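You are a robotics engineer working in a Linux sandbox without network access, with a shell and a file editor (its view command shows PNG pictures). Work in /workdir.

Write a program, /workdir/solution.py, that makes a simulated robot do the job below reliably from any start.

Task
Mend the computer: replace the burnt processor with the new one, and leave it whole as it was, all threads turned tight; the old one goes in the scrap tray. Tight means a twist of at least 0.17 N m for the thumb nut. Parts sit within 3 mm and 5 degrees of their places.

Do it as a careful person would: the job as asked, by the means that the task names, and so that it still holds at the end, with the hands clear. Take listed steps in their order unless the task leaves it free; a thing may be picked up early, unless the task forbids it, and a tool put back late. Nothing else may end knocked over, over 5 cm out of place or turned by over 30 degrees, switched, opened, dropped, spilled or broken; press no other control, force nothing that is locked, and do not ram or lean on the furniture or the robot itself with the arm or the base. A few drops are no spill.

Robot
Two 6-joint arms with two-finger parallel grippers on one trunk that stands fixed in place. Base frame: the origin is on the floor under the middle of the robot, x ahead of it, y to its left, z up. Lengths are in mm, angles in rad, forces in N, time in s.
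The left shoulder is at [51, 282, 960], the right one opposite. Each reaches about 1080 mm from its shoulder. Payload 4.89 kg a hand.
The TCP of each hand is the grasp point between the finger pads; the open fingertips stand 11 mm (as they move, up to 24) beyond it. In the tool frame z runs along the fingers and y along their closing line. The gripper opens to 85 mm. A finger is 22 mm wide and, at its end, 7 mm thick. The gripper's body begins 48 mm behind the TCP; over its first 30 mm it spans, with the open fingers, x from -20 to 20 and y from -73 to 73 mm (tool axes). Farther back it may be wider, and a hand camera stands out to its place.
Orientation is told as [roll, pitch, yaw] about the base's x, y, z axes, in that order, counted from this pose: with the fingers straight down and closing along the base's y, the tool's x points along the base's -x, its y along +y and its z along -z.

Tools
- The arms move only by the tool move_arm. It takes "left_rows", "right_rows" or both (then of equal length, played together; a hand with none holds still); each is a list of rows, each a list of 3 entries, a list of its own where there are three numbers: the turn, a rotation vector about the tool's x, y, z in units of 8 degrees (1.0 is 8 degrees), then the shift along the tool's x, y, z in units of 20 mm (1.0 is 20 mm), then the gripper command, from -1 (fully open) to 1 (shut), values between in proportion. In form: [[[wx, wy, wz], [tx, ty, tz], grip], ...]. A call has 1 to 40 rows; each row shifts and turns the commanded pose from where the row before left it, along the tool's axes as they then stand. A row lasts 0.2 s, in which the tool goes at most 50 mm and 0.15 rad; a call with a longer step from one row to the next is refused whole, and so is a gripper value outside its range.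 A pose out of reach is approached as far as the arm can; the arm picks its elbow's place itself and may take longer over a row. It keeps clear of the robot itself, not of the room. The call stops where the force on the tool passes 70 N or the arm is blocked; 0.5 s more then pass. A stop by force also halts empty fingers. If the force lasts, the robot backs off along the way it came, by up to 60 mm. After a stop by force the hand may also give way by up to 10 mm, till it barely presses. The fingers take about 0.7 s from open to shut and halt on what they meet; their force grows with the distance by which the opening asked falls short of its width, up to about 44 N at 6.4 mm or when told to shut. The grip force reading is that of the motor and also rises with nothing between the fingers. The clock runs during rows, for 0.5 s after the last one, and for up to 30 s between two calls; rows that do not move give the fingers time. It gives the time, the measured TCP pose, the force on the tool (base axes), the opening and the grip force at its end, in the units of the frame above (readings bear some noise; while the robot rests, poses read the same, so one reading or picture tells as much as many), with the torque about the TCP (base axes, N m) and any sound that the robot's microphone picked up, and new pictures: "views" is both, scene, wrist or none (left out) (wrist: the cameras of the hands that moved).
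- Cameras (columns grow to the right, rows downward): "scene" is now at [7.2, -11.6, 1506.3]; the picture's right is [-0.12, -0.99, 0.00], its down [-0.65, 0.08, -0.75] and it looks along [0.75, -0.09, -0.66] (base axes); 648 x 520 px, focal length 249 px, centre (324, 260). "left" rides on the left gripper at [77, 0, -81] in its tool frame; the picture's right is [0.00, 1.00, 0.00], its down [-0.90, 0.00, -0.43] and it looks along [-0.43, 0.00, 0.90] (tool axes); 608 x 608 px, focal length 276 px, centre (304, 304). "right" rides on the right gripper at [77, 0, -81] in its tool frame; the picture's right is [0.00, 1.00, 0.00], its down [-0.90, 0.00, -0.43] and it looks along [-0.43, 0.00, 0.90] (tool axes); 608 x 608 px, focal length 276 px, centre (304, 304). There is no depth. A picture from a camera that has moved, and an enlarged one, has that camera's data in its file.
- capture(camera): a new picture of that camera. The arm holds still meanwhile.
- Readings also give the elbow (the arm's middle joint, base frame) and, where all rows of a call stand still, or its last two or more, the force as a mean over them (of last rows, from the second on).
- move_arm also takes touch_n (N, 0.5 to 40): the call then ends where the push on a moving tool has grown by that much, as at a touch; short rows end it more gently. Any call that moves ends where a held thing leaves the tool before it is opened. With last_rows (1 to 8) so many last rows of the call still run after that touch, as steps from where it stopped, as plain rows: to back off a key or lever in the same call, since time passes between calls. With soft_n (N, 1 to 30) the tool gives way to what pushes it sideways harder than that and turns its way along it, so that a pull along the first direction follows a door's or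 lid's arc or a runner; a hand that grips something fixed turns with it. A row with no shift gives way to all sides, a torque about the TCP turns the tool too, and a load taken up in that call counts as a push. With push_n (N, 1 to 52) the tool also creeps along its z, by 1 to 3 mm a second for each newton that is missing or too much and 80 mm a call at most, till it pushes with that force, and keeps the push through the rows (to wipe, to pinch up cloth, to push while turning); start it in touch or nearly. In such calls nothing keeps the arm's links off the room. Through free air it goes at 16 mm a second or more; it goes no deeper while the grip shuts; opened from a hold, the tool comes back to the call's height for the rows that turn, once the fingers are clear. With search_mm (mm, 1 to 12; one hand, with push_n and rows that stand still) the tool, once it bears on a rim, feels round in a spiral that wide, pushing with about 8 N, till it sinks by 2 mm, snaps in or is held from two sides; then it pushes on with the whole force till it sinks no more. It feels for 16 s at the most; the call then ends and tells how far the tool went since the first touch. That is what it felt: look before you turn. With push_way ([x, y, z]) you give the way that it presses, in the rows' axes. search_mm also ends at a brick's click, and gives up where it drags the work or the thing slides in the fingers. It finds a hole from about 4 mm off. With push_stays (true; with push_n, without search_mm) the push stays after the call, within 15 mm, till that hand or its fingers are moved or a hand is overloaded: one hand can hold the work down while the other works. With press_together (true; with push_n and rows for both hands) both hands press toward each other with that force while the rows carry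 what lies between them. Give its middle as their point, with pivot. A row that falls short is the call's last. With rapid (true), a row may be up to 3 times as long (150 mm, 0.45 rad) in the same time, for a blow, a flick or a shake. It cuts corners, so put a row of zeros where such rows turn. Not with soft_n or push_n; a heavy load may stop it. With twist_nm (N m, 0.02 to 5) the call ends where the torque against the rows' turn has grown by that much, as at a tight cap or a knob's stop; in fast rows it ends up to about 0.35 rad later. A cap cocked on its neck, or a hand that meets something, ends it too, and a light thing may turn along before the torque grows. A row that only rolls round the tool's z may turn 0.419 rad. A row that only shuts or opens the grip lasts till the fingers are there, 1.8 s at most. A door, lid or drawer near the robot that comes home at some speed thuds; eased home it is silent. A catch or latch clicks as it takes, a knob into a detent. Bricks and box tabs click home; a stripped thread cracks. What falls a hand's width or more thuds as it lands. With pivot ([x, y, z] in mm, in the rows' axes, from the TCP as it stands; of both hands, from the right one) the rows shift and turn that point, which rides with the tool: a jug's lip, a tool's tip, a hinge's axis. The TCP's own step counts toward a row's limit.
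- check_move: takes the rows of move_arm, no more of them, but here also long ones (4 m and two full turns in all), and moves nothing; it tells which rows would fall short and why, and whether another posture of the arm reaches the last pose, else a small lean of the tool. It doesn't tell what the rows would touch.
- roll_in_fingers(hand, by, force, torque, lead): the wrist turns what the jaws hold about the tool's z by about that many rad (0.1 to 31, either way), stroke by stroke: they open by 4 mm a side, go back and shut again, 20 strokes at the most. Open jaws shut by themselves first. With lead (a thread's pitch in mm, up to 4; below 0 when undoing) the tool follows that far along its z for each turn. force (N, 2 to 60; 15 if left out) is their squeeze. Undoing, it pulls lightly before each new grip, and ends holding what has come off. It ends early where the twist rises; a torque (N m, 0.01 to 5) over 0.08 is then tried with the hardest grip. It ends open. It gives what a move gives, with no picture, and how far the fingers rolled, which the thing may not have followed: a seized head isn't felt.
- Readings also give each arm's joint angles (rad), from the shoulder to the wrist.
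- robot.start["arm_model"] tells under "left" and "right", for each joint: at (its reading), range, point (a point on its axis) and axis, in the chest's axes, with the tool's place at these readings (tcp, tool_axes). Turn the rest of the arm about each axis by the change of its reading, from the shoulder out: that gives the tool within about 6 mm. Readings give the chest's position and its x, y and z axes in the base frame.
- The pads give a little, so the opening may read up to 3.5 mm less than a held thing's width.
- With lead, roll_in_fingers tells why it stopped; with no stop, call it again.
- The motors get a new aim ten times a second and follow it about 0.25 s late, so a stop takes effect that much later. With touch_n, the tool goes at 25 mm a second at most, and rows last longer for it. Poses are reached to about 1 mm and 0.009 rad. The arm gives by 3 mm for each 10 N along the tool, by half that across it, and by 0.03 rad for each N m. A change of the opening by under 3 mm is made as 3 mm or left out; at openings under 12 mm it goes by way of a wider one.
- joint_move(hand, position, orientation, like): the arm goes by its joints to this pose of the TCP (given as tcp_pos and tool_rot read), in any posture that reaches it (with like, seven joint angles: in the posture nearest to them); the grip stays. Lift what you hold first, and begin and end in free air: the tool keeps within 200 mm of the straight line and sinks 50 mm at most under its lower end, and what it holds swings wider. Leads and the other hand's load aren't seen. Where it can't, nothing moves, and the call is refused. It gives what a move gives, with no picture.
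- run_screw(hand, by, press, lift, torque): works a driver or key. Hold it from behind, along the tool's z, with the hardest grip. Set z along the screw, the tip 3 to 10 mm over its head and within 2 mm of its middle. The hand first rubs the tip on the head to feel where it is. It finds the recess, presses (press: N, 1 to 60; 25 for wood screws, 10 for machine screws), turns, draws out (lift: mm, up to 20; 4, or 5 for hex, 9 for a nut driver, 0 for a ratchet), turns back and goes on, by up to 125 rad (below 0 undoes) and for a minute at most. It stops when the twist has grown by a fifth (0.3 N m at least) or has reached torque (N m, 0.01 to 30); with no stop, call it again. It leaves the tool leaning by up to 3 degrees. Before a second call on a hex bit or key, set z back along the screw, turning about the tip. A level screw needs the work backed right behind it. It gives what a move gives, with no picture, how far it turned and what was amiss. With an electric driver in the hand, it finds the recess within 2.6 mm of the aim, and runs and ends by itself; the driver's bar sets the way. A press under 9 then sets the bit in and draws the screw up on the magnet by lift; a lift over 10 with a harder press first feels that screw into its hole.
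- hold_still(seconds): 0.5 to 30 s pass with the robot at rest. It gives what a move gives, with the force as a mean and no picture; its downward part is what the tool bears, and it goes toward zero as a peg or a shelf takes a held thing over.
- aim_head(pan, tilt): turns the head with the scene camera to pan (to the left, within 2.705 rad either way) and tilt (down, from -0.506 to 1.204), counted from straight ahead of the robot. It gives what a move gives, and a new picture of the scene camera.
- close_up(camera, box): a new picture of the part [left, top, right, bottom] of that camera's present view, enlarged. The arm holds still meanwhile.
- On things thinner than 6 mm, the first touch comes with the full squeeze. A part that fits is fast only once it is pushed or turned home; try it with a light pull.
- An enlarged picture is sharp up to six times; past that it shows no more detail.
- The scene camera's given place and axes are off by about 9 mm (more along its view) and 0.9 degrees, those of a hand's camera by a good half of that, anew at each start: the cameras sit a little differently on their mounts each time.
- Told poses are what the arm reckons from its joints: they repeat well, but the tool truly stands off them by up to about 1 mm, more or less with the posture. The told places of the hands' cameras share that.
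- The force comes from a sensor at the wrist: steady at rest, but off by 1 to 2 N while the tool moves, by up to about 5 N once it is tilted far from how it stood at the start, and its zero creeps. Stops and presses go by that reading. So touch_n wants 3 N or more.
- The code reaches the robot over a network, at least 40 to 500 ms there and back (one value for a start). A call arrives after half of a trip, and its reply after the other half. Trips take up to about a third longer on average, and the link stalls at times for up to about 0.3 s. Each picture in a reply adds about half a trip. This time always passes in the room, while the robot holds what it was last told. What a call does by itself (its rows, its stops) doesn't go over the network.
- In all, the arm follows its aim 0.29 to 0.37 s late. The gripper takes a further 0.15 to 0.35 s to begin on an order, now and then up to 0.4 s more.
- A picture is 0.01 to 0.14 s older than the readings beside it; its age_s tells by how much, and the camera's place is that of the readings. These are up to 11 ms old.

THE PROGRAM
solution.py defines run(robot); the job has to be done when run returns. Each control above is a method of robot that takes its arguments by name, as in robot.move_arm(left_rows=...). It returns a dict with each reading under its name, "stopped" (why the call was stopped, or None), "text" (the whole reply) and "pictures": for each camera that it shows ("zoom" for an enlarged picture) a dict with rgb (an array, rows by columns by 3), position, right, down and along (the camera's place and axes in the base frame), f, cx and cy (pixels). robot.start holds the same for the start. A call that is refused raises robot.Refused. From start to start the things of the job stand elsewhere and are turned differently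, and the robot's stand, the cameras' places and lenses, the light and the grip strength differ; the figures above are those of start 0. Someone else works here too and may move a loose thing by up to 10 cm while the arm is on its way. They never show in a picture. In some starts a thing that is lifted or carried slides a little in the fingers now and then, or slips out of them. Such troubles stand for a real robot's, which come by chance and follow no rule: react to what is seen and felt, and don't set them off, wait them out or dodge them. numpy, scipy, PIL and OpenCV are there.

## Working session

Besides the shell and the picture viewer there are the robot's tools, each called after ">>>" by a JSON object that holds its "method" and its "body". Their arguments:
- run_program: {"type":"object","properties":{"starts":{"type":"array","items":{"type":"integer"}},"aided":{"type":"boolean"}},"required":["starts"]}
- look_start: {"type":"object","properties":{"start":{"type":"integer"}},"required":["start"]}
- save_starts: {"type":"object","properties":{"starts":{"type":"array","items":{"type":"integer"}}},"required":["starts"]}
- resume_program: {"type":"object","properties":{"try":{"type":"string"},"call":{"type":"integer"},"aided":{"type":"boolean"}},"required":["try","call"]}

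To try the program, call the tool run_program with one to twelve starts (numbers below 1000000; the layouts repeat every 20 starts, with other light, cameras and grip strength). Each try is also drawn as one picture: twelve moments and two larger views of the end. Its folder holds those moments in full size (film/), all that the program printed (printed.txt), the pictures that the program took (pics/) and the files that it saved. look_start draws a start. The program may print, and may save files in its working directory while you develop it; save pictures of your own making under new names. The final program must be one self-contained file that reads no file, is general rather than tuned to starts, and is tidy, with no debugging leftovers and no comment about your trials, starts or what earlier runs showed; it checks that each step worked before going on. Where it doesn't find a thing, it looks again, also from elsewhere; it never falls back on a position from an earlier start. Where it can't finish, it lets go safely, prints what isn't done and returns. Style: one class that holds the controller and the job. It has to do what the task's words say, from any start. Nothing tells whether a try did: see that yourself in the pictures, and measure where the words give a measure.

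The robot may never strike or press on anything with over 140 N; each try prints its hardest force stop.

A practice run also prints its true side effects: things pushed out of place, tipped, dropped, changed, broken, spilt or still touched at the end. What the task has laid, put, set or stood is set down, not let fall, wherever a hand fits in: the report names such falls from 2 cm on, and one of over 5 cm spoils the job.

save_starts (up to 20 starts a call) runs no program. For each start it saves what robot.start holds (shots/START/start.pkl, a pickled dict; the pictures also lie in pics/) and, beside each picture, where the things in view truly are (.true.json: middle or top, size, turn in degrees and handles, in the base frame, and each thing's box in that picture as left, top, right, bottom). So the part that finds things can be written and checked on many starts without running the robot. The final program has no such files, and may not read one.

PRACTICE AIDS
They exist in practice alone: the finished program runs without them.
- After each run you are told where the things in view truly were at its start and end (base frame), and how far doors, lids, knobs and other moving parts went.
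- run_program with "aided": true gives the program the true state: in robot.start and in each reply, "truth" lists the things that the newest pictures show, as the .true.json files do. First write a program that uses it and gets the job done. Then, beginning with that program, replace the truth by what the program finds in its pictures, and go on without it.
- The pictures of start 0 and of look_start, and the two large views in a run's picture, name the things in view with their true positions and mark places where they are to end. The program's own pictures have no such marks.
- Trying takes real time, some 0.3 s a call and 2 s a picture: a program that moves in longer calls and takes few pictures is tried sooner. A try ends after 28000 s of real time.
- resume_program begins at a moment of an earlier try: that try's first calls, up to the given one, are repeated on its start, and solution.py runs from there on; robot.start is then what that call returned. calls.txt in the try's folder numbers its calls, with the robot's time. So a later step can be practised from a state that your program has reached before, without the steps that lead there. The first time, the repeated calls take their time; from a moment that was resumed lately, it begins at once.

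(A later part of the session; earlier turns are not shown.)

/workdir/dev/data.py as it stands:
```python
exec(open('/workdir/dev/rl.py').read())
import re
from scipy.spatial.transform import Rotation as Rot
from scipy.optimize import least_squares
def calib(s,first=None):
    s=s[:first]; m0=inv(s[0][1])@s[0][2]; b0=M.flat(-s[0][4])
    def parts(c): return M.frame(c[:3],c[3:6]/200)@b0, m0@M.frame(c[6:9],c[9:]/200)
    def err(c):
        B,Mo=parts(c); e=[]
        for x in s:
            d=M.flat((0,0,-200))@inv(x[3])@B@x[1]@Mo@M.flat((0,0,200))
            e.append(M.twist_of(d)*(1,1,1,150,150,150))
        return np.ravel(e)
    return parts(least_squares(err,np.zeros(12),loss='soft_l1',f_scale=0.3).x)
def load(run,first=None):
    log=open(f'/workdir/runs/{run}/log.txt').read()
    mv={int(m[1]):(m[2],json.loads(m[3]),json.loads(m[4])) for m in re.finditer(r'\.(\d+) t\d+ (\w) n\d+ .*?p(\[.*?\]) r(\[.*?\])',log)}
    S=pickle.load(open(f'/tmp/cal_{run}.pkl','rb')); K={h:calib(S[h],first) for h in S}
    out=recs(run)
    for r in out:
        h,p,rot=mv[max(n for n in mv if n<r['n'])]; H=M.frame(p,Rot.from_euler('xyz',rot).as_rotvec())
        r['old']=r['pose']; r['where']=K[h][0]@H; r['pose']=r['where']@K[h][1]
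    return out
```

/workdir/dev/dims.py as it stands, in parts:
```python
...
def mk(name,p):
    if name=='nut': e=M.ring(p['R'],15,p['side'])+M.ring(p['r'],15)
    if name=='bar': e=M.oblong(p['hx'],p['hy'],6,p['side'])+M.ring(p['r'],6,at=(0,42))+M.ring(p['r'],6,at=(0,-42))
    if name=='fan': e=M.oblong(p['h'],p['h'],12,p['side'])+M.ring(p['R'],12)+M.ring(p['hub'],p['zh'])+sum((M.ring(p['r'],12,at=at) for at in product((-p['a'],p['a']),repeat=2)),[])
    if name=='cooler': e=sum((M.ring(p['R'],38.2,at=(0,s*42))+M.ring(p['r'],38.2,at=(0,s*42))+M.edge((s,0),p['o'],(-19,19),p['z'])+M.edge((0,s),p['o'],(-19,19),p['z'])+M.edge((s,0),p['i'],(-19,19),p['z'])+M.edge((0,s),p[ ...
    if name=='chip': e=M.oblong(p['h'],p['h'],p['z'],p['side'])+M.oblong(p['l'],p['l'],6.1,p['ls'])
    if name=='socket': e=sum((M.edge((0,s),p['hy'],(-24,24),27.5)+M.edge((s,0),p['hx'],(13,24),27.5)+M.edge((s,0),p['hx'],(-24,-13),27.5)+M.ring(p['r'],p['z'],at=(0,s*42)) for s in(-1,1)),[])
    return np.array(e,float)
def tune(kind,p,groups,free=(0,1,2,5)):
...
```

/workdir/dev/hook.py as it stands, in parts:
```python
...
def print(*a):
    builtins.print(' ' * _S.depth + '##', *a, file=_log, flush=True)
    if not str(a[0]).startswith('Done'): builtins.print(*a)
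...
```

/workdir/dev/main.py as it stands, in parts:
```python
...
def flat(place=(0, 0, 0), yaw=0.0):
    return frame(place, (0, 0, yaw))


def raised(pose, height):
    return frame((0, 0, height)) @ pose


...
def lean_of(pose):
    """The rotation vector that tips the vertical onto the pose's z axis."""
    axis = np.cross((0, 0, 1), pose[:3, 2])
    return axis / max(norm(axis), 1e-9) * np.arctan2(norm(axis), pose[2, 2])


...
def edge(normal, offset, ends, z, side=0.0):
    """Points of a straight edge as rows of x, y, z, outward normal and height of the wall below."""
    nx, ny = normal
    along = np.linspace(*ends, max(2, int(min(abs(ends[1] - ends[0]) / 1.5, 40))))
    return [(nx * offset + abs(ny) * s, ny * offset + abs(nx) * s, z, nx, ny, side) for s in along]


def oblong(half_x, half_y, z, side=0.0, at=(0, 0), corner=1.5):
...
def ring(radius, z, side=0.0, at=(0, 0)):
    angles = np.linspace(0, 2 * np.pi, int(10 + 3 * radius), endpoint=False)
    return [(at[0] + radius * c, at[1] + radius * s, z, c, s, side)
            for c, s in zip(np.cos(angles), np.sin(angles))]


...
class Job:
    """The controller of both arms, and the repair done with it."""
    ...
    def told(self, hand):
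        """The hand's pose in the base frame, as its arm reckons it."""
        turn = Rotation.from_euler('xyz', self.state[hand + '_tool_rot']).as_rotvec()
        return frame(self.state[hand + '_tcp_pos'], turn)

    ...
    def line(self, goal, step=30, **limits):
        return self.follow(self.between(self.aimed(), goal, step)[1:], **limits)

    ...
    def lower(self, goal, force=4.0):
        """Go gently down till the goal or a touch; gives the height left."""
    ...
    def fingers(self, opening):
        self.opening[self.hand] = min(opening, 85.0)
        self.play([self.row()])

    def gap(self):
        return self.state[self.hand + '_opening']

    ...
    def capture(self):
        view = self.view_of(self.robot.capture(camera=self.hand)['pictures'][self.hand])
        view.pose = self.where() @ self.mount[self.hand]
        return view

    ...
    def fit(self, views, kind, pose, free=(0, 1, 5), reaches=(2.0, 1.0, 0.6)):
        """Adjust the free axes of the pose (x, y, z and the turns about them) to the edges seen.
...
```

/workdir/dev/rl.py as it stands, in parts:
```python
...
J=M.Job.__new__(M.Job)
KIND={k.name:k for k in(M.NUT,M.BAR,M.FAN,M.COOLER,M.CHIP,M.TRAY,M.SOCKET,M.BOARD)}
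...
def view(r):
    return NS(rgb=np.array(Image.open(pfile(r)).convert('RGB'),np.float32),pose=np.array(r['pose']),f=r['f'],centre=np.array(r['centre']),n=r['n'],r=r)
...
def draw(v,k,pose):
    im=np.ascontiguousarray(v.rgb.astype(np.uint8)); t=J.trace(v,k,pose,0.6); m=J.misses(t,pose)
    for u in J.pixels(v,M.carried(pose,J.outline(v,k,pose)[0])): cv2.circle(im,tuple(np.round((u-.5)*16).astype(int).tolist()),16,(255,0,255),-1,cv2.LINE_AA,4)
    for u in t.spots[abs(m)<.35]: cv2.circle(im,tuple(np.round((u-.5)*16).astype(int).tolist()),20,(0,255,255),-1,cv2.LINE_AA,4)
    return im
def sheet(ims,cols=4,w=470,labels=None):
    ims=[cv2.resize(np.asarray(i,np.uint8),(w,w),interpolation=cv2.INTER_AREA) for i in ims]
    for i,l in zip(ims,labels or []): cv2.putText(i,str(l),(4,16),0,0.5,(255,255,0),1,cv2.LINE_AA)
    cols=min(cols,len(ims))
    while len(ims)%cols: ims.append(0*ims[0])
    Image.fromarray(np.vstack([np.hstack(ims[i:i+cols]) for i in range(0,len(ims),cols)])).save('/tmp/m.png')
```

View /tmp/m.png

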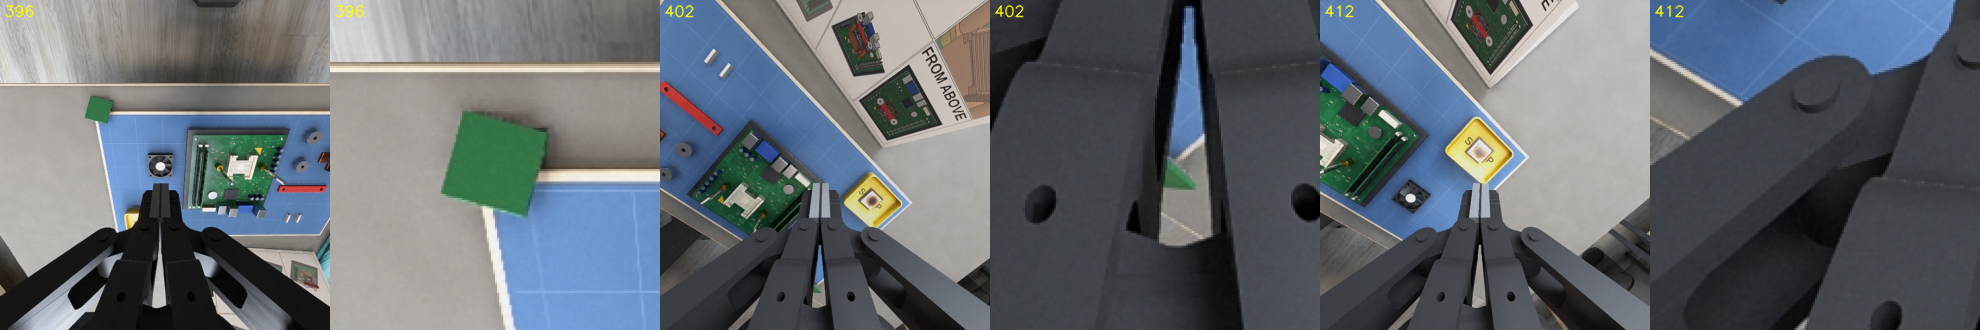

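```bash
cd /workdir; cat > dev/a9.py <<'E'
exec(open('/workdir/dev/data.py').read())
exec(open('/workdir/dev/dims.py').read())
RUNS=('011_start0','011_start1','011_start4','011_start5')
G={}
for run in RUNS:
    R={r['n']:r for r in load(run)}
    log=open(f'runs/{run}/log.txt').read()
    for m in re.finditer(r'< refine \(\[(\S+) (\S+) (\S+) y(\S+) l\S+\],(\S+)\) \(v(\d+),v(\d+)\)',log):
        x,y,z,yaw,s=map(float,m.groups()[:5]); a,b=R[int(m[6])],R[int(m[7])]
        if s<0.6 or a['kind']!=b['kind'] or a['hand']!=b['hand']: continue
        G.setdefault(a['kind'],[]).append((run,a,b,M.flat((x,y,z),np.radians(yaw))))
pickle.dump(G,open('/tmp/G.pkl','wb'))
for k,g in G.items():
    print(k,len(g))
    kind=KIND[k]
    for run,a,b,p in g:
        vs=[view(a),view(b)]
        lv=min((0,4,8,getattr(kind,'level',0)) if k=='chip' else (0,getattr(kind,'level',0)),key=lambda l:abs(l-p[2,3]))
        p=M.raised(p,lv-p[2,3])
        q,s=J.fit(vs,kind,p,(0,1,2,5)); f,sf=J.fit(vs,kind,q,M.ALL_AXES); z1=[J.fit([v],kind,q,(0,1,2,5))[0][2,3]-lv for v in vs]
        print('  ',run[4:],a['n'],b['n'],a['caller'][:4],b['caller'][:4],'lv',lv,'xy',q[:2,3].round(1),'dz %.1f s %.2f | free dz %.1f tilt %.1f s %.2f | single dz'%(q[2,3]-lv,s,f[2,3]-lv,np.degrees(norm(M.lean_of(f))),sf),np.round(z1,1))
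E
time python3 dev/a9.py
```

```text
nut 14
   start0 48 52 insp grip lv 74.8 xy [-60.2 -42. ] dz -0.2 s 0.93 | free dz -0.3 tilt 1.4 s 0.93 | single dz [-0.9  0.6]
   start0 105 109 insp grip lv 74.8 xy [-59.8  42. ] dz -0.0 s 0.95 | free dz -0.1 tilt 1.4 s 0.95 | single dz [-1.1  0.2]
   start1 50 54 insp grip lv 74.8 xy [-60.3 -42.3] dz -1.2 s 0.92 | free dz -1.3 tilt 2.3 s 0.89 | single dz [-1.5  0.2]
   start1 103 107 insp grip lv 74.8 xy [-59.6  42.2] dz 0.3 s 0.89 | free dz 0.2 tilt 1.0 s 0.92 | single dz [-1.1  0.1]
   start4 50 54 insp grip lv 74.8 xy [-59.6 -41.7] dz -0.1 s 0.86 | free dz -0.2 tilt 1.5 s 0.77 | single dz [-1.5  0.3]
   start4 107 111 insp grip lv 74.8 xy [-59.8  42.3] dz -0.3 s 0.89 | free dz -0.2 tilt 1.6 s 0.96 | single dz [-0.6 -0.4]
   start5 60 64 insp grip lv 74.8 xy [-59.7 -41.7] dz 0.2 s 0.81 | free dz -0.1 tilt 2.8 s 0.70 | single dz [-1.9 -0.3]
   start5 116 120 insp grip lv 74.8 xy [-60.   42.1] dz -0.9 s 0.95 | free dz -0.9 tilt 0.7 s 0.95 | single dz [-0.5 -0.4]
   start5 506 511 insp grip lv 0 xy [-113.8 -140.1] dz -0.6 s 0.92 | free dz -0.7 tilt 1.1 s 0.97 | single dz [-1.2 -0.1]
   start5 562 559 insp fit_ lv 74.8 xy [-61.5  42.9] dz -0.7 s 0.95 | free dz -0.7 tilt 0.6 s 0.97 | single dz [-0.9 -0.4]
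   start5 564 568 insp grip lv 0 xy [ -55.5 -139.5] dz -0.6 s 0.97 | free dz -0.6 tilt 0.8 s 0.98 | single dz [-1.2 -0.1]
   start5 562 632 insp grip lv 74.8 xy [-61.5  42.9] dz -0.1 s 0.95 | free dz -0.1 tilt 1.1 s 0.98 | single dz [-0.9 -0.2]
   start5 647 651 insp grip lv 74.8 xy [-61.4  43. ] dz -0.6 s 0.97 | free dz -0.6 tilt 0.8 s 0.99 | single dz [-0.5 -0.2]
   start5 628 670 insp grip lv 74.8 xy [-61.1 -41.3] dz -0.3 s 0.89 | free dz -0.3 tilt 0.9 s 0.95 | single dz [-1.1 -0.4]
bar 12
   start0 164 168 insp grip lv 68.8 xy [-59.8  -0. ] dz -0.0 s 0.89 | free dz 1.0 tilt 2.0 s 0.93 | single dz [ 0.1 -0.7]
   start1 161 166 insp grip lv 68.8 xy [-59.7   0.3] dz 0.2 s 0.92 | free dz 1.5 tilt 3.3 s 0.88 | single dz [ 0.5 -0.9]
   start1 173 161 insp insp lv 68.8 xy [-59.2   0.1] dz 0.6 s 0.93 | free dz 2.6 tilt 3.9 s 0.89 | single dz [0.5 0.5]
   start1 173 178 insp grip lv 68.8 xy [-59.    0.1] dz 0.2 s 0.93 | free dz 1.0 tilt 1.8 s 0.94 | single dz [0.5 0.3]
   start4 163 167 insp grip lv 68.8 xy [-59.6  -0.3] dz 0.4 s 0.89 | free dz 1.5 tilt 1.7 s 0.91 | single dz [1.2 0.2]
   start4 174 163 insp insp lv 68.8 xy [-59.3  -0.1] dz 0.5 s 0.95 | free dz 1.1 tilt 1.6 s 0.95 | single dz [0.5 1.3]
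   start4 174 178 insp grip lv 68.8 xy [-59.2  -0.1] dz 0.1 s 0.93 | free dz 0.7 tilt 1.4 s 0.91 | single dz [ 0.5 -0. ]
   start5 169 174 insp grip lv 68.8 xy [-59.9   0.5] dz -0.2 s 0.87 | free dz -0.3 tilt 0.8 s 0.91 | single dz [ 1.  -0.8]
   start5 181 169 insp insp lv 68.8 xy [-60.9   0.2] dz 0.3 s 0.59 | free dz -0.6 tilt 3.7 s 0.63 | single dz [0.3 0.5]
   start5 181 186 insp grip lv 68.8 xy [-61.5   0.1] dz -0.3 s 0.90 | free dz -0.2 tilt 0.8 s 0.86 | single dz [ 0.3 -0.4]
   start5 483 487 insp grip lv 0 xy [-55.4 159.2] dz 0.2 s 0.97 | free dz 0.5 tilt 1.5 s 0.93 | single dz [ 0.4 -0.2]
   start5 504 501 insp fit_ lv 68.8 xy [-60.6   0.7] dz -0.1 s 0.93 | free dz 0.0 tilt 0.9 s 0.91 | single dz [ 0.3 -0.6]
fan 5
   start0 184 189 insp grip lv 55.6 xy [-59.7   0.3] dz 1.1 s 0.96 | free dz 1.5 tilt 1.1 s 0.94 | single dz [0.1 0.6]
   start4 194 199 insp grip lv 55.6 xy [-59.7   0.5] dz -0.1 s 0.98 | free dz 0.0 tilt 0.3 s 0.97 | single dz [-0.2 -0.2]
   start5 202 207 insp grip lv 55.6 xy [-60.6   0.3] dz -0.1 s 0.98 | free dz -0.0 tilt 0.4 s 0.97 | single dz [ 0.  -0.1]
   start5 460 464 insp grip lv 0 xy [ -53.  -200.2] dz -1.3 s 0.99 | free dz -1.3 tilt 0.1 s 0.99 | single dz [-0.6 -1.5]
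   start5 481 478 insp fit_ lv 55.6 xy [-61.2   0.1] dz 0.3 s 0.83 | free dz 0.5 tilt 0.6 s 0.83 | single dz [-0.2 -0.2]
cooler 12
   start0 205 209 insp grip lv 30.0 xy [-60.1  -0.4] dz 0.1 s 0.66 | free dz -0.1 tilt 1.4 s 0.88 | single dz [0.2 0.4]
   start4 215 220 insp grip lv 30.0 xy [-59.8   0.5] dz 0.1 s 0.78 | free dz 0.2 tilt 1.2 s 0.85 | single dz [0.  0.4]
   start5 223 227 insp grip lv 30.0 xy [-60.7   0.4] dz 0.4 s 0.74 | free dz 0.4 tilt 1.2 s 0.81 | single dz [0.1 1.7]
   start5 322 319 insp fit_ lv 30.0 xy [-60.6   0.8] dz 0.4 s 0.76 | free dz 0.5 tilt 0.8 s 0.78 | single dz [0.3 1. ]
   start5 322 326 insp grip lv 30.0 xy [-60.5   0.8] dz 0.3 s 0.76 | free dz 0.4 tilt 0.7 s 0.72 | single dz [0.3 1.9]
   start5 344 339 insp fit_ lv 30.0 xy [-60.5   0.8] dz 0.6 s 0.77 | free dz 0.8 tilt 1.4 s 0.75 | single dz [0.2 0.5]
   start5 344 348 insp grip lv 30.0 xy [-61.    0.7] dz 1.3 s 0.69 | free dz 1.0 tilt 2.1 s 0.74 | single dz [0.2 1.6]
   start5 364 361 insp fit_ lv 30.0 xy [-60.5  -0.5] dz 0.6 s 0.79 | free dz 0.8 tilt 1.4 s 0.77 | single dz [0.3 1.1]
   start5 364 368 insp grip lv 30.0 xy [-63.1  -0.4] dz -0.5 s 0.37 | free dz 0.1 tilt 1.2 s 0.52 | single dz [-1.2 -1.1]
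   start5 400 397 insp fit_ lv 30.0 xy [-61.3   0.6] dz 0.3 s 0.83 | free dz 0.5 tilt 1.1 s 0.82 | single dz [0.5 0.6]
   start5 400 404 insp grip lv 30.0 xy [-61.3   0.6] dz 0.5 s 0.74 | free dz 0.7 tilt 1.1 s 0.77 | single dz [0.5 1.8]
   start5 458 453 insp fit_ lv 30.0 xy [-60.9   0.7] dz 0.5 s 0.83 | free dz 0.7 tilt 1.1 s 0.80 | single dz [0. 1.]
chip 44
   start0 225 229 insp grip lv 24.0 xy [-59.8   0.5] dz 0.5 s 0.83 | free dz 0.5 tilt 0.3 s 0.82 | single dz [0.8 0.3]
   start0 284 288 insp grip lv 0 xy [ -51.8 -228.5] dz 0.0 s 0.99 | free dz -0.5 tilt 2.1 s 0.89 | single dz [-0.9 -0.8]
   start0 297 284 insp insp lv 0 xy [ -51.9 -228.3] dz -0.7 s 0.90 | free dz -0.9 tilt 2.6 s 0.74 | single dz [-0.7 -0.9]
   start0 297 301 insp grip lv 0 xy [ -51.7 -227.9] dz -0.3 s 0.90 | free dz -0.4 tilt 1.2 s 0.98 | single dz [-0.7 -0.8]
   start0 308 297 insp insp lv 0 xy [ -51.7 -228.1] dz -0.7 s 1.00 | free dz -0.7 tilt 1.2 s 1.00 | single dz [-0.7 -0.7]
   start0 308 312 insp grip lv 0 xy [ -51.7 -228.2] dz -0.2 s 0.91 | free dz -0.5 tilt 2.0 s 0.89 | single dz [-0.7 -0.9]
   start0 319 308 insp insp lv 0 xy [ -52.1 -228.1] dz -0.8 s 0.88 | free dz -1.2 tilt 1.6 s 0.90 | single dz [-0.8 -0.7]
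   start0 319 323 insp grip lv 0 xy [ -52.1 -228. ] dz -0.7 s 0.96 | free dz -0.8 tilt 0.3 s 0.94 | single dz [-0.8 -0.9]
   start0 332 319 insp insp lv 0 xy [ -52.1 -228.1] dz -0.6 s 1.00 | free dz -0.9 tilt 1.7 s 1.00 | single dz [-0.5 -0.8]
   start0 332 336 insp grip lv 0 xy [ -52.  -228.1] dz 0.1 s 0.92 | free dz -0.2 tilt 2.0 s 0.89 | single dz [-0.5 -0.6]
   start0 343 332 insp insp lv 0 xy [ -52.3 -228.2] dz -0.6 s 1.00 | free dz -1.0 tilt 2.0 s 1.00 | single dz [-0.6 -0.5]
   start0 343 347 insp grip lv 0 xy [ -52.5 -228.3] dz 0.5 s 0.99 | free dz 0.1 tilt 2.2 s 0.96 | single dz [-0.6 -0.7]
   start1 274 279 insp grip lv 8 xy [ 90.6 169.5] dz -1.1 s 0.86 | free dz -1.1 tilt 0.9 s 0.86 | single dz [-1.1 -1. ]
   start1 285 274 insp insp lv 4 xy [ 91.  169.6] dz 1.7 s 0.79 | free dz 1.7 tilt 0.3 s 0.72 | single dz [1.1 2.9]
   start1 285 290 insp grip lv 8 xy [ 89.9 170. ] dz 1.1 s 0.56 | free dz 1.6 tilt 3.0 s 0.80 | single dz [-2.8  0.5]
   start1 297 285 insp insp lv 8 xy [ 90.7 169.9] dz -1.9 s 0.88 | free dz -1.7 tilt 2.2 s 0.97 | single dz [-0.1 -2.9]
   start1 307 297 insp insp lv 8 xy [ 90.5 169.4] dz -0.4 s 0.92 | free dz -0.4 tilt 0.9 s 1.00 | single dz [-0.9 -0. ]
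   start1 307 312 insp grip lv 8 xy [ 90.5 169.4] dz 0.3 s 0.85 | free dz -0.0 tilt 2.3 s 0.89 | single dz [-0.9 -0.6]
   start1 317 307 insp insp lv 8 xy [ 90.4 169.7] dz -0.7 s 0.68 | free dz -1.0 tilt 1.5 s 0.86 | single dz [-0.8 -0.9]
   start1 317 322 insp grip lv 8 xy [ 90.2 169.9] dz -0.2 s 0.91 | free dz -0.6 tilt 1.7 s 0.89 | single dz [-0.8 -0.8]
   start1 329 317 insp insp lv 8 xy [ 90.4 170.1] dz -1.1 s 0.99 | free dz -1.6 tilt 1.6 s 0.99 | single dz [-1.  -0.8]
   start1 329 334 insp grip lv 8 xy [ 90.7 170.2] dz -0.7 s 0.95 | free dz -0.7 tilt 0.3 s 0.92 | single dz [-1.  -0.7]
   start1 340 329 insp insp lv 8 xy [ 90.6 170. ] dz -0.8 s 0.99 | free dz -0.9 tilt 0.7 s 1.00 | single dz [-0.6 -1. ]
   start1 340 345 insp grip lv 8 xy [ 90.5 169.8] dz -0.5 s 0.91 | free dz -0.5 tilt 0.4 s 0.91 | single dz [-0.6 -0.7]
   start1 350 340 insp insp lv 8 xy [ 90.6 170. ] dz -0.8 s 1.00 | free dz -1.0 tilt 1.3 s 1.00 | single dz [-0.7 -0.6]
   start1 350 355 insp grip lv 8 xy [ 91.  169.9] dz 0.6 s 0.91 | free dz 0.6 tilt 1.1 s 0.93 | single dz [-0.7  0.2]
   start1 362 350 insp insp lv 8 xy [ 90.7 169.9] dz -0.3 s 0.95 | free dz -0.4 tilt 0.5 s 0.97 | single dz [ 0.1 -0.7]
   start1 362 367 insp grip lv 8 xy [ 90.6 169.7] dz -0.0 s 0.91 | free dz -0.0 tilt 0.5 s 0.91 | single dz [ 0.1 -0.5]
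   start4 286 290 insp grip lv 8 xy [ 90.5 170.1] dz -0.6 s 0.96 | free dz 0.0 tilt 1.1 s 0.98 | single dz [-0.5 -0.9]
   start4 312 316 insp grip lv 0 xy [  2.8 234.3] dz 0.1 s 0.99 | free dz -0.3 tilt 2.1 s 0.89 | single dz [-0.8 -0.4]
   start4 323 312 insp insp lv 0 xy [  2.7 234.3] dz -1.1 s 1.00 | free dz -1.2 tilt 1.1 s 1.00 | single dz [-1.2 -0.8]
   start4 323 327 insp grip lv 0 xy [  2.7 234.2] dz -0.1 s 0.92 | free dz -0.4 tilt 2.0 s 0.92 | single dz [-1.2 -0.5]
   start4 334 323 insp insp lv 0 xy [  2.8 234.4] dz -1.2 s 1.00 | free dz -1.2 tilt 0.5 s 1.00 | single dz [-1.2 -1.2]
   start4 334 338 insp grip lv 0 xy [  2.7 234.5] dz -0.1 s 0.98 | free dz -0.2 tilt 1.2 s 0.90 | single dz [-1.2 -0.4]
   start4 347 334 insp insp lv 0 xy [  2.8 234.4] dz -0.9 s 1.00 | free dz -1.0 tilt 1.1 s 1.00 | single dz [-0.7 -1.2]
   start4 347 351 insp grip lv 0 xy [  2.7 234.3] dz -0.1 s 1.00 | free dz -0.2 tilt 1.1 s 0.90 | single dz [-0.7 -0.2]
   start4 358 347 insp insp lv 0 xy [  2.9 234.3] dz -1.0 s 1.00 | free dz -1.2 tilt 1.4 s 1.00 | single dz [-1.1 -0.7]
   start4 358 362 insp grip lv 0 xy [  2.9 234.2] dz -0.1 s 0.93 | free dz -0.1 tilt 1.1 s 0.90 | single dz [-1.1 -0.3]
   start4 369 358 insp insp lv 0 xy [  3.1 234.3] dz -1.1 s 1.00 | free dz -1.2 tilt 1.5 s 1.00 | single dz [-1.1 -1.1]
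   start4 369 373 insp grip lv 0 xy [  3.1 234.2] dz -0.2 s 0.92 | free dz -0.2 tilt 0.9 s 0.90 | single dz [-1.1 -0.5]
   start4 382 369 insp insp lv 0 xy [  3.2 234.1] dz -0.8 s 1.00 | free dz -0.9 tilt 1.6 s 1.00 | single dz [-0.6 -1.1]
   start5 276 55 insp insp lv 8 xy [ 90.2 170.4] dz -0.5 s 1.00 | free dz -0.5 tilt 0.8 s 1.00 | single dz [-0.  -0.7]
   start5 276 281 insp grip lv 8 xy [ 90.1 170.5] dz -1.1 s 0.91 | free dz -1.1 tilt 1.0 s 1.00 | single dz [-0.  -0.7]
   start5 299 296 insp fit_ lv 24.0 xy [-60.9   0.3] dz -0.9 s 0.80 | free dz -0.9 tilt 0.2 s 0.79 | single dz [-0.4 -0.5]
tray 10
   start0 236 46 insp insp lv 0 xy [ 100.3 -189.5] dz 0.2 s 0.82 | free dz 0.2 tilt 0.6 s 0.88 | single dz [-0.2  0.2]
   start0 236 241 insp into lv 0 xy [ 100.3 -189.3] dz 0.1 s 0.88 | free dz 0.2 tilt 0.7 s 0.78 | single dz [-0.2 -0.4]
   start0 250 236 insp insp lv 0 xy [ 100.3 -189.5] dz 0.1 s 0.84 | free dz 0.2 tilt 0.3 s 0.84 | single dz [-0.2 -0.2]
   start1 262 249 insp insp lv 0 xy [ 100.5 -189.6] dz -0.1 s 1.00 | free dz -0.1 tilt 0.8 s 0.92 | single dz [-0.1 -0.4]
   start4 249 48 insp insp lv 0 xy [ 100.5 -189.7] dz 0.3 s 0.88 | free dz 0.1 tilt 1.9 s 0.83 | single dz [0.  1.7]
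   start4 249 255 insp into lv 0 xy [ 100.8 -189.8] dz -0.1 s 0.67 | free dz 0.0 tilt 0.8 s 0.65 | single dz [-0.2  0. ]
   start4 263 249 insp insp lv 0 xy [ 100.4 -189.8] dz 0.1 s 0.87 | free dz -0.1 tilt 0.6 s 0.86 | single dz [-0.5  0.1]
   start5 256 58 insp insp lv 0 xy [ 100.3 -189.5] dz 0.0 s 1.00 | free dz -0.2 tilt 0.7 s 0.99 | single dz [ 0.2 -0.2]
   start5 256 261 insp into lv 0 xy [ 100.3 -189.6] dz -0.0 s 0.64 | free dz -0.1 tilt 0.3 s 0.64 | single dz [ 0.2 -1. ]
   start5 269 256 insp insp lv 0 xy [ 100.3 -189.6] dz 0.1 s 0.87 | free dz -0.1 tilt 0.7 s 0.87 | single dz [-0.4  0.2]
socket 2
   start0 254 252 insp insp lv 0 xy [-59.7   0. ] dz 0.3 s 0.89 | free dz 0.4 tilt 1.2 s 0.90 | single dz [ 0.4 -0.1]
   start4 267 265 insp insp lv 0 xy [-59.5   0.3] dz 0.1 s 0.93 | free dz 0.2 tilt 0.7 s 0.92 | single dz [0.2 0. ]
board 11
   start0 295 36 insp insp lv 0 xy [-59.7  -0.2] dz 0.1 s 0.85 | free dz 0.2 tilt 0.2 s 0.85 | single dz [0.  0.1]
   start0 330 295 insp insp lv 0 xy [-59.8  -0.2] dz 0.0 s 0.88 | free dz 0.1 tilt 0.2 s 0.87 | single dz [-0.  0.]
   start0 450 330 insp insp lv 0 xy [-59.8  -0.1] dz -0.0 s 0.88 | free dz 0.1 tilt 0.2 s 0.87 | single dz [-0.1 -0. ]
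   start1 295 35 insp insp lv 0 xy [-59.5   0.1] dz -0.1 s 0.89 | free dz -0.2 tilt 0.4 s 0.91 | single dz [-0.2 -0.2]
   start1 327 295 insp insp lv 0 xy [-59.3   0.1] dz -0.2 s 0.91 | free dz -0.1 tilt 0.2 s 0.91 | single dz [-0.2 -0.2]
   start1 360 327 insp insp lv 0 xy [-59.    0.5] dz -0.1 s 0.91 | free dz -0.1 tilt 0.2 s 0.91 | single dz [-0.2 -0.1]
   start4 310 35 insp insp lv 0 xy [-59.6   0.1] dz -0.2 s 0.82 | free dz -0.3 tilt 0.2 s 0.81 | single dz [-0.4 -0.4]
   start4 345 310 insp insp lv 0 xy [-59.7   0. ] dz -0.4 s 0.87 | free dz -0.5 tilt 0.2 s 0.87 | single dz [-0.4 -0.4]
   start4 380 345 insp insp lv 0 xy [-59.7   0.3] dz -0.4 s 0.87 | free dz -0.5 tilt 0.2 s 0.86 | single dz [-0.4 -0.4]
   start5 342 35 insp insp lv 0 xy [-60.7   0.5] dz -0.3 s 0.90 | free dz -0.1 tilt 0.2 s 0.90 | single dz [-0.2 -0.3]
   start5 456 342 insp insp lv 0 xy [-61.2   0.4] dz -0.4 s 0.90 | free dz -0.3 tilt 0.3 s 0.90 | single dz [-0.6 -0.2]
real	0m25.564s
user	0m25.347s
sys	0m0.300s
```

```bash
cd /workdir; python3 - <<'E'
s=open('dev/dims.py').read()
s=s.replace("""+M.edge((s,0),p['i'],(-19,19),p['z'])+M.edge((0,s),p['i'],(-19,19),p['z']) for s""",""" for s""")
s=s.replace("""M.edge((s,0),p['o'],(-19,19),p['z'])+M.edge((0,s),p['o'],(-19,19),p['z'])""","""M.edge((s,0),p['ox'],(-19,19),p['z'])+M.edge((0,s),p['o'],(-19,19),p['z'])""")
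s=s.replace("M.oblong(p['l'],p['l'],6.1,p['ls'])","M.oblong(p['l'],p['l'],p['lz'])")
s=s.replace("""M.edge((0,s),p['hy'],(-24,24),27.5)+M.edge((s,0),p['hx'],(13,24),27.5)+M.edge((s,0),p['hx'],(-24,-13),27.5)+M.ring(p['r'],p['z'],at=(0,s*42))""","""M.edge((0,s),p['hy'],(-24,24),p['h'])+M.edge((s,0),p['hx'],(13,24),p['h'])+M.edge((s,0),p['hx'],(-24,-13),p['h'])+M.ring(p['r'],p['z'],at=(0,s*42))+M.ring(p['rs'],p['zs'],at=(0,s*42))""")
s=s.replace("M.ring(p['R'],15,p['side'])+M.ring(p['r'],15)","M.ring(p['R'],p['z'],p['side'])+M.ring(p['r'],p['z'])")
open('dev/dims.py','w').write(s)
E
cat > /tmp/x.py <<'E'
exec(open('/workdir/dev/data.py').read())
exec(open('/workdir/dev/dims.py').read())
G=pickle.load(open('/tmp/G.pkl','rb'))
LV=dict(nut=74.7,bar=68.7,fan=55.8,cooler=30.3,chip=24.2,socket=0)
P=dict(nut=dict(R=12.29,r=3.24,side=10,z=15),bar=dict(hx=7.85,hy=51.7,side=5,r=3.7),fan=dict(h=25,side=12,R=23.7,hub=9.05,zh=11.7,r=2.1,a=20.6),
 cooler=dict(R=7.5,r=3.85,o=27,ox=27,z=30.6),chip=dict(h=20,z=2.7,side=2.7,l=16.4,lz=6.1),socket=dict(hy=25.1,hx=25.1,h=27.2,r=5.85,z=30,rs=2.3,zs=85))
ims=[];L=[]
for k in P:
    gs=[]
    for run,a,b,p in G[k]:
        if a['caller']==b['caller'] and k!='socket': continue
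        if run=='011_start1' and k=='chip' and a['n']>280: continue
        lv=min((0,8,LV[k]) if k=='chip' else (0,LV[k]),key=lambda l:abs(l-p[2,3]))
        gs.append(([view(a),view(b)],M.raised(p,lv-p[2,3]),(0,1) if k=='nut' else (0,1,5)))
    kk,poses=tune(KIND[k],P[k],gs)
    if k in('socket','cooler','chip'):
        for i in (0,-1):
          for v in gs[i][0]: ims.append(draw(v,kk,poses[i])); L.append(v.n)
sheet(ims,4,500,L)
E
time python3 /tmp/x.py; grep -n -B22 -m1 "< grip False" runs/011_start4/log.txt | cut -c1-200
```

```text
nut {'R': 12.3, 'r': 3.29, 'side': 10.02, 'z': 14.67} mad 0.100
bar {'hx': 7.94, 'hy': 51.85, 'side': -0.43, 'r': 3.68} mad 0.084
fan {'h': 24.94, 'side': 12.67, 'R': 23.63, 'hub': 8.98, 'zh': 11.59, 'r': 2.12, 'a': 20.52} mad 0.097
cooler {'R': 7.5, 'r': 3.54, 'o': 26.9, 'ox': 27.44, 'z': 31.23} mad 0.139
chip {'h': 20.02, 'z': 1.67, 'side': 0.98, 'l': 16.39, 'lz': 5.96} mad 0.070
socket {'hy': 24.99, 'hx': 25.0, 'h': 28.17, 'r': 5.9, 'z': 30.09, 'rs': 2.01, 'zs': 85.02} mad 0.057
294-> locate clamp bar
295- > inspect clamp bar [-59.7 0.4 68.8 y-0.0 l0.0,0.0]
296-  .161 t315 l n2  p[749.4, -109.7, 816.7] r[0.005, -0.005, 0.005] F[0.2, -0.8, 0.2] Tz-0.01 o34.0 
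297-  .162 t318 l n12  p[804.3, 78.2, 933.3] r[-0.007, 0.0, 1.576] F[0.5, -1.1, -0.1] Tz-0.01 o34.0 
298-  < close_up v163 
299-  < refine ([-59.3 -0.4 70.8 y0.1 l-2.3,-0.4],0.96) (v163)
300- < inspect True [-59.3 -0.4 70.8 y0.1 l-2.3,-0.4]
301-< locate None 
302-< plan (left,[0.0 0.0 26.2 y90.0 l0.0,0.0]) 
303-> pick clamp bar left [0.0 0.0 26.2 y90.0 l0.0,0.0]
304- > grip clamp bar left [0.0 0.0 26.2 y90.0 l0.0,0.0] None
305-  .164 t320 l n4  p[804.5, 30.5, 863.8] r[-0.002, 0.033, 1.567] F[0.2, -0.7, 0.7] Tz-0.01 o27.2 
306-  .165 t321 l n1  p[805.4, 30.9, 863.5] r[-0.012, 0.042, 1.576] F[0.6, -0.2, 0.3] Tz-0.01 o27.2 
307-  .166 t322 l n1  p[805.5, 30.8, 861.0] r[-0.003, 0.041, 1.567] F[0.9, -0.4, 0.7] Tz0.0 o27.2 
308-  < close_up v167 
309-   < refine ([-59.7 -0.4 71.0 y0.1 l-2.7,1.1],0.88) (v163,v167)
310-  < confirm True [-59.7 -0.4 71.0 y0.1 l-2.7,1.1]
311-  .168 t323 l n1  p[806.2, 30.5, 857.9] r[0.021, 0.049, 1.569] F[0.3, -0.7, -0.1] Tz0.0 o27.2 
312-   .169 t325 l n5 {'touch_n': 4.0} p[805.9, 30.1, 846.3] r[0.021, 0.051, 1.569] F[-0.2, -0.4, 0.1] Tz0.01 o27.2 
313-  < lower 0.45 at [-59.0 0.4 97.6 y89.9 l-2.9,1.2] goal [-59.2 0.9 97.1 y90.1 l-2.7,1.1]
314-  .170 t327 l n1  p[805.9, 30.0, 847.4] r[0.021, 0.049, 1.569] F[-0.5, -0.5, 3.3] Tz-0.02 o0.0 
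315-  .171 t328 l n1  p[806.1, 30.0, 846.2] r[0.021, 0.049, 1.569] F[0.5, -0.6, 0.4] Tz-0.01 o26.8 
316: < grip False 
real	0m22.048s
user	0m35.212s
sys	0m0.423s
```

View /tmp/m.png

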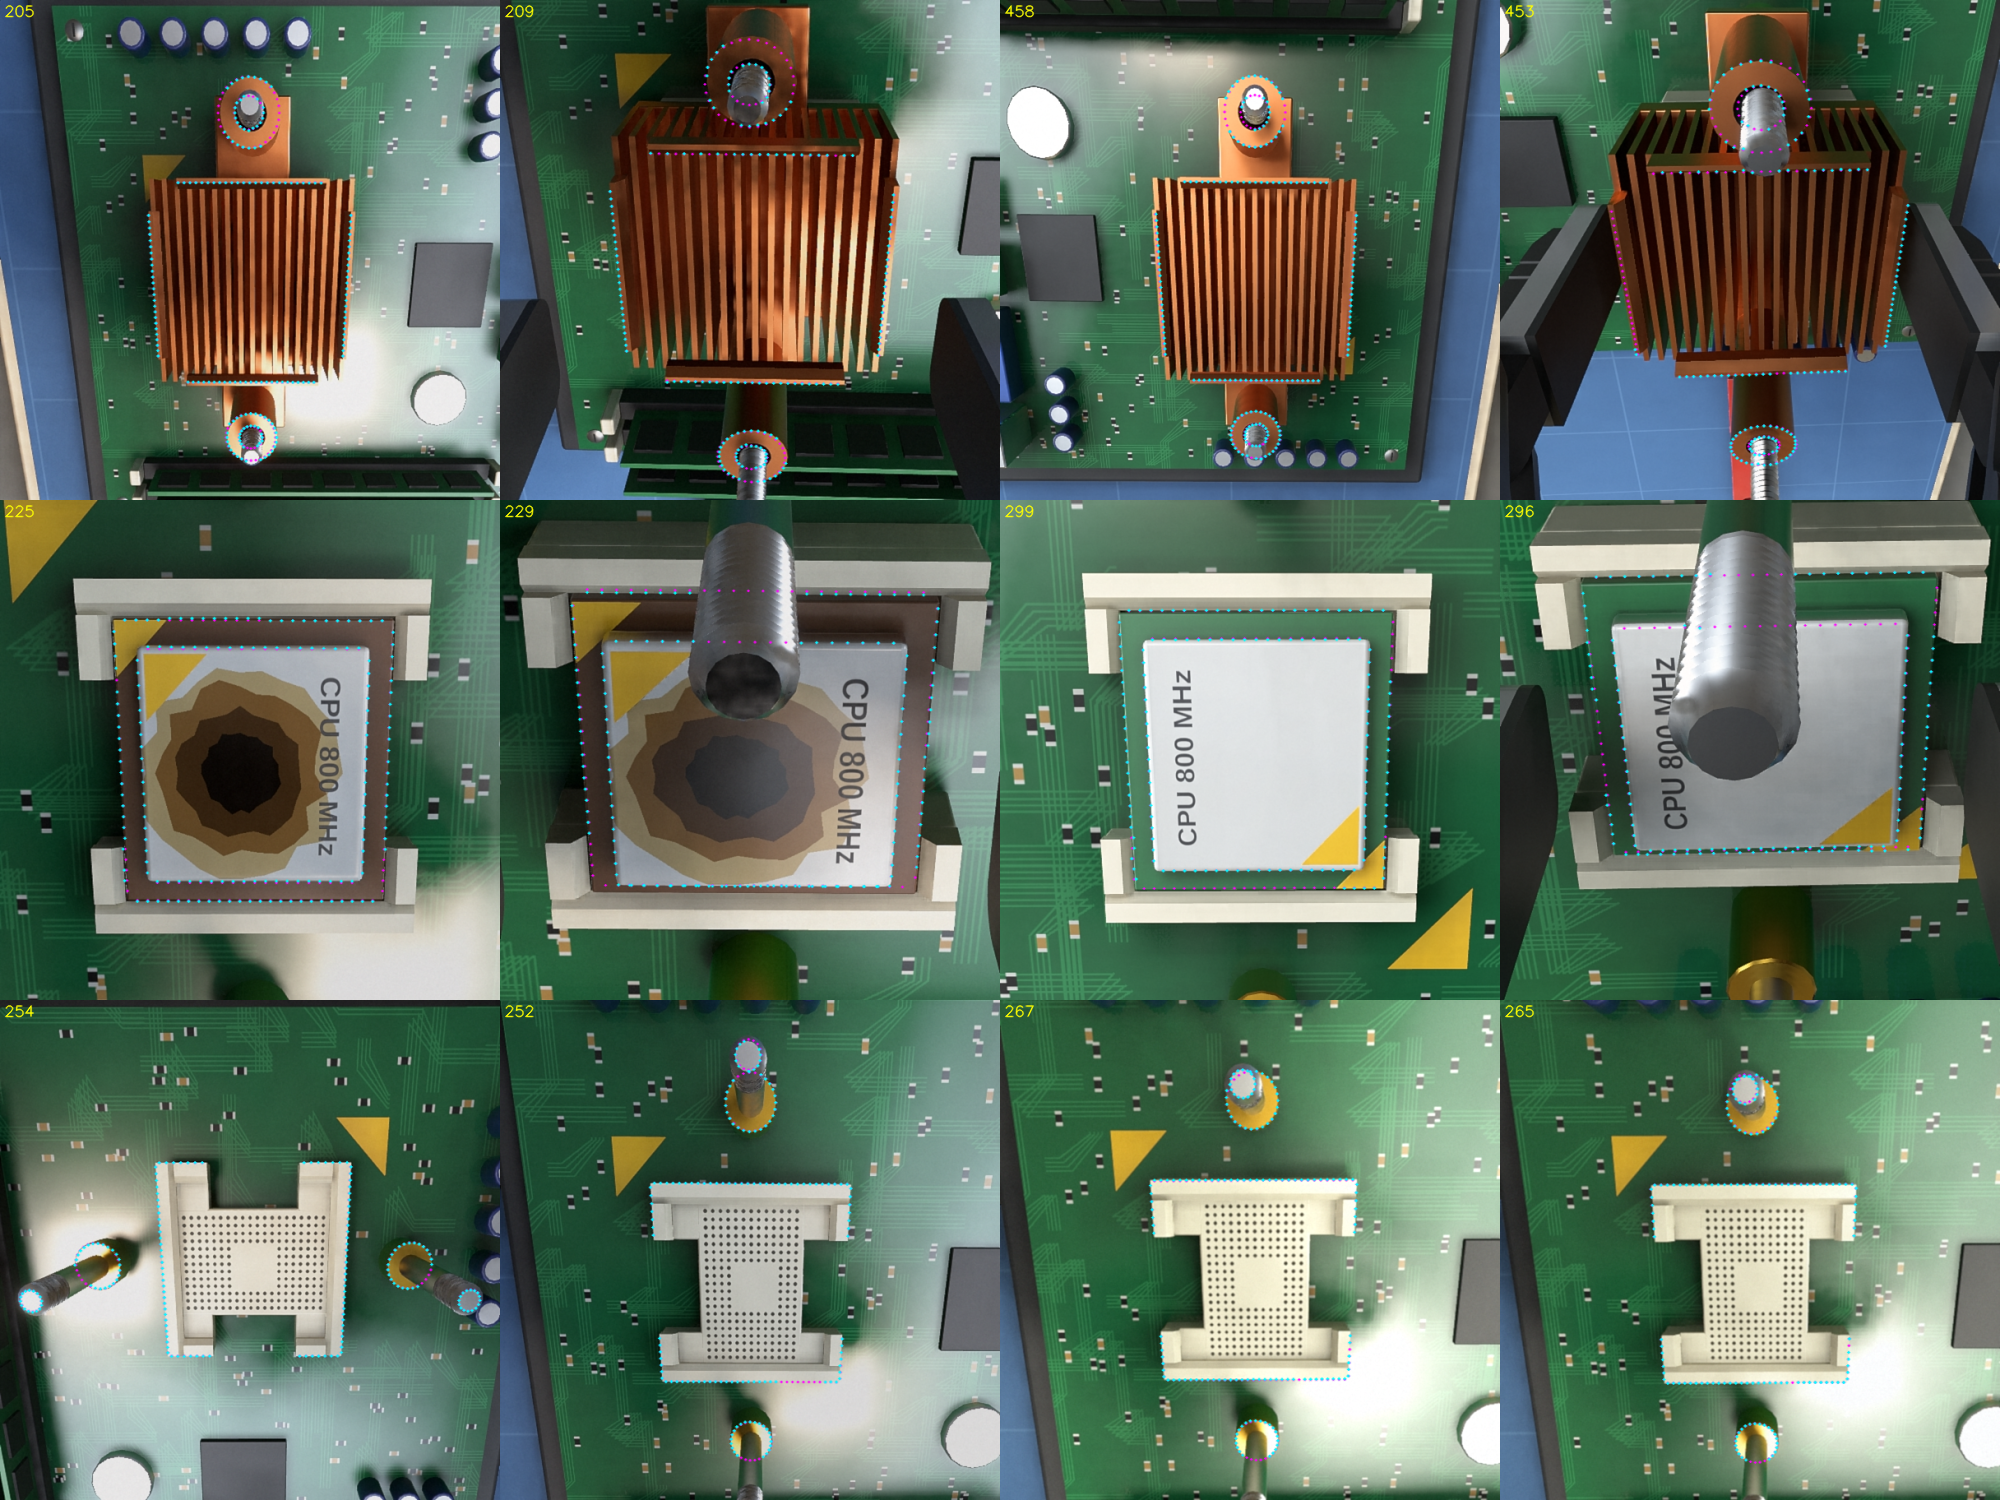

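```bash
cd /workdir; cat > dev/e10.py <<'E'

def run(robot):
    j = Job(robot); j.hand = 'left'
    def show(t):
        s = j.state; print(t, s['left_tcp_pos'], s['left_ft_force'], 'o', s['left_opening'], 'gf', s['left_grip_force'], s['stopped'] or '')
    def truth():
        t = [t for t in robot.capture(camera='left')['truth'] if 'new proc' in t['name']][0]; print('   T', t['centre'], t['yaw'], t['tilt'], t['foot_top_z']); return t
    def at(x, y, tip): return flat((x, y, tip + 23.4), np.pi / 2)
    j.opening['left'] = 51
    j.line(at(905, 250, 790)); j.aim['left'] = j.told('left'); j.line(at(905, 250, 770)); j.lower(at(905, 250, 757 - 3.5)); show('block')
    j.fingers(37); show(' 37'); j.line(at(905, 250, 770), 4); j.fingers(0); show(' 0')
    j.line(at(800, 270, 770)); j.lower(at(800, 270, 745)); show('down'); j.fingers(50); show('open')
    for tip, ask, early in ((-0.8, 37, 0), (0, 37, 0), (0.7, 37, 0), (-0.8, 37, 1), (0, 37, 1), (-0.8, 35, 0), (0.7, 38.5, 0), (-2, 0, 0)):
        j.line(at(800, 270, 775)); t = truth(); x, y = t['centre'][:2]; x += 0.6
        j.aim['left'] = j.told('left'); j.line(at(x, y, 760)); j.line(at(x, y, 749 + tip), 2.5); show('tip %.1f' % tip)
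        j.fingers(ask); show('  ask %.1f' % ask)
        if early: j.fingers(0); show('  shut')
        j.line(at(x, y, 757), 4); show('  up')
        if j.gap() < 38.9: j.lower(at(x, y, 745)); j.fingers(50); continue
        j.fingers(0); show('  shut')
        j.line(at(x, y + 60, 775)); j.line(at(x, y, 760)); show('  moved')
        j.lower(at(x, y, 745)); show('  down'); j.fingers(50)
E
cat dev/main.py dev/e10.py > solution.py
```

```text
(no output)
```

>>> {"method": "run_program", "body": {"starts": [5], "aided": true}}

```text
start 5: the program ran to its end; ended at 109 s after 85 calls; force stops 0; side effects: none; picture: runs/013_start5/film.png
truly, at the start (base frame, mm): new processor middle [905.0, 250.0, 760.0], turned -90.0 degrees; copper cooler middle [755.0, 80.0, 798.0], turned -90.0 degrees; cooler fan middle [755.0, 80.0, 811.0], turned -90.0 degrees; clamp bar middle [755.0, 80.0, 821.0], turned -90.0 degrees; thumb nut middle [755.0, 122.0, 831.0], turned -90.0 degrees; thumb nut middle [755.0, 38.0, 831.0], turned -90.0 degrees; retro scrap top [915.0, -110.0, 753.0], turned -90.0 degrees; scrap tray middle [915.0, -110.0, 760.0], turned -90.0 degrees; computer mainboard middle [780.0, 70.0, 791.0], turned -90.0 degrees
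truly, at the end (base frame, mm): new processor middle [808.0, 271.0, 752.0], turned -90.0 degrees; copper cooler middle [755.0, 80.0, 798.0], turned -90.0 degrees; cooler fan middle [755.0, 80.0, 811.0], turned -90.0 degrees; clamp bar middle [755.0, 80.0, 821.0], turned -90.0 degrees; thumb nut middle [755.0, 122.0, 831.0], turned -90.0 degrees; thumb nut middle [755.0, 38.0, 831.0], turned -90.0 degrees; retro scrap top [915.0, -110.0, 753.0], turned -90.0 degrees; computer work board middle [815.0, 80.0, 748.0], turned -90.0 degrees; computer mainboard middle [780.0, 70.0, 791.0], turned -90.0 degrees; teal t-shirt middle [1052.0, 520.0, 751.0], its own corners (two of the hem, then the upper outer ends) [[895.0, 474.0, 749.0], [895.0, 566.0, 750.0], [997.0, 620.0, 750.0], [997.0, 419.0, 750.0]], the middle of its top edge [869.0, 520.0, 742.0], 28% lying open; computer leaflet middle [1139.0, 99.0, 873.0], turned -87.0 degrees; scrap tray middle [915.0, -110.0, 760.0], turned -90.0 degrees
ded pose now lies on the row's line, as far along as the tool got
open [800.2, 270.8, 771.3] [0.0, 0.1, 0.0] o 49.5 gf 0.1 
   T [800.0, 270.0, 752.0] -90.0 0 [749.0, 755.0]
tip -0.8 [801.2, 269.8, 772.6] [0.2, -0.1, -0.2] o 49.5 gf 0.0 
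  ask 37.0 [801.3, 269.7, 774.1] [-0.5, 0.2, 4.3] o 36.8 gf 0.5 
  up [801.0, 269.8, 780.8] [0.0, -0.1, -0.5] o 36.8 gf 0.1 
   T [801.0, 270.0, 752.0] -90.0 0 [749.0, 755.0]
tip 0.0 [802.5, 270.0, 772.5] [-0.1, -0.2, 0.0] o 50.0 gf 0.1 
  ask 37.0 [802.6, 269.9, 774.0] [-0.9, -0.1, 3.8] o 36.8 gf 0.0 
  up [802.0, 270.0, 780.1] [0.1, 0.0, -0.6] o 36.8 gf 0.1 
   T [802.0, 270.0, 752.0] -90.0 0 [749.0, 755.0]
tip 0.7 [803.1, 270.2, 773.1] [0.3, -0.2, -0.2] o 50.0 gf 0.0 
  ask 37.0 [802.8, 270.0, 774.1] [0.3, -0.4, 2.6] o 36.8 gf 0.0 
  up [802.7, 270.0, 780.6] [0.0, 0.0, -0.4] o 36.8 gf 0.1 
   T [803.0, 270.0, 752.0] -90.0 0 [749.0, 755.0]
tip -0.8 [804.1, 270.1, 771.8] [0.0, 0.1, 0.1] o 50.0 gf 0.0 
  ask 37.0 [804.5, 270.0, 773.8] [-0.9, 0.1, 3.8] o 37.2 gf 1.4 
  shut [804.4, 270.1, 774.6] [-1.6, -0.2, 5.6] o 32.8 gf 32.6 
  up [804.4, 270.4, 780.3] [-0.2, -0.3, -1.0] o 32.8 gf 32.3 
   T [805.0, 271.0, 752.0] -90.0 0 [749.0, 755.0]
tip 0.0 [805.5, 270.6, 773.2] [-0.1, -0.4, 0.3] o 50.0 gf 0.1 
  ask 37.0 [805.6, 270.5, 773.9] [0.6, -0.1, 1.9] o 36.8 gf 0.5 
  shut [805.7, 270.7, 774.9] [0.1, -2.0, 4.5] o 32.8 gf 31.5 
  up [805.4, 270.8, 780.7] [0.1, -0.4, -0.8] o 32.8 gf 31.5 
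   T [806.0, 271.0, 752.0] -90.0 0 [749.0, 755.0]
tip -0.8 [807.5, 270.7, 772.0] [-0.3, 0.2, 0.3] o 50.0 gf 0.0 
  ask 35.0 [807.7, 270.6, 774.2] [0.0, -0.2, 3.3] o 35.5 gf 0.1 
  up [806.9, 270.7, 781.1] [-0.1, -0.1, -0.3] o 35.5 gf 0.2 
   T [807.0, 271.0, 752.0] -90.0 0 [749.0, 755.0]
tip 0.7 [807.8, 271.1, 773.5] [0.3, 0.0, 0.5] o 50.8 gf 0.1 
  ask 38.5 [807.8, 271.1, 773.7] [0.1, -0.5, 0.5] o 38.8 gf 0.1 
  up [807.5, 271.1, 781.1] [0.1, -0.1, -0.4] o 38.8 gf 0.0 
   T [807.0, 271.0, 752.0] -90.0 0 [749.0, 755.0]
tip -2.0 [808.0, 271.3, 770.6] [0.4, 0.0, 0.1] o 49.5 gf 0.0 
  ask 0.0 [808.4, 271.5, 771.4] [-0.2, 0.0, 0.2] o 40.0 gf 33.0 
  up [808.1, 271.3, 780.8] [0.4, 0.1, -0.8] o 40.0 gf 33.1 
  shut [808.2, 271.3, 780.8] [0.1, 0.3, -0.8] o 40.0 gf 33.4 
  moved [807.7, 271.2, 783.6] [0.1, -0.3, -0.5] o 40.0 gf 32.9 
  down [808.2, 271.3, 771.5] [0.2, 0.0, 0.4] o 40.0 gf 33.0 stopped in row 7 (left hand): the force on the tool changed by as much as was asked; the commanded pose now lies on the row's line, as far along as the tool got
```

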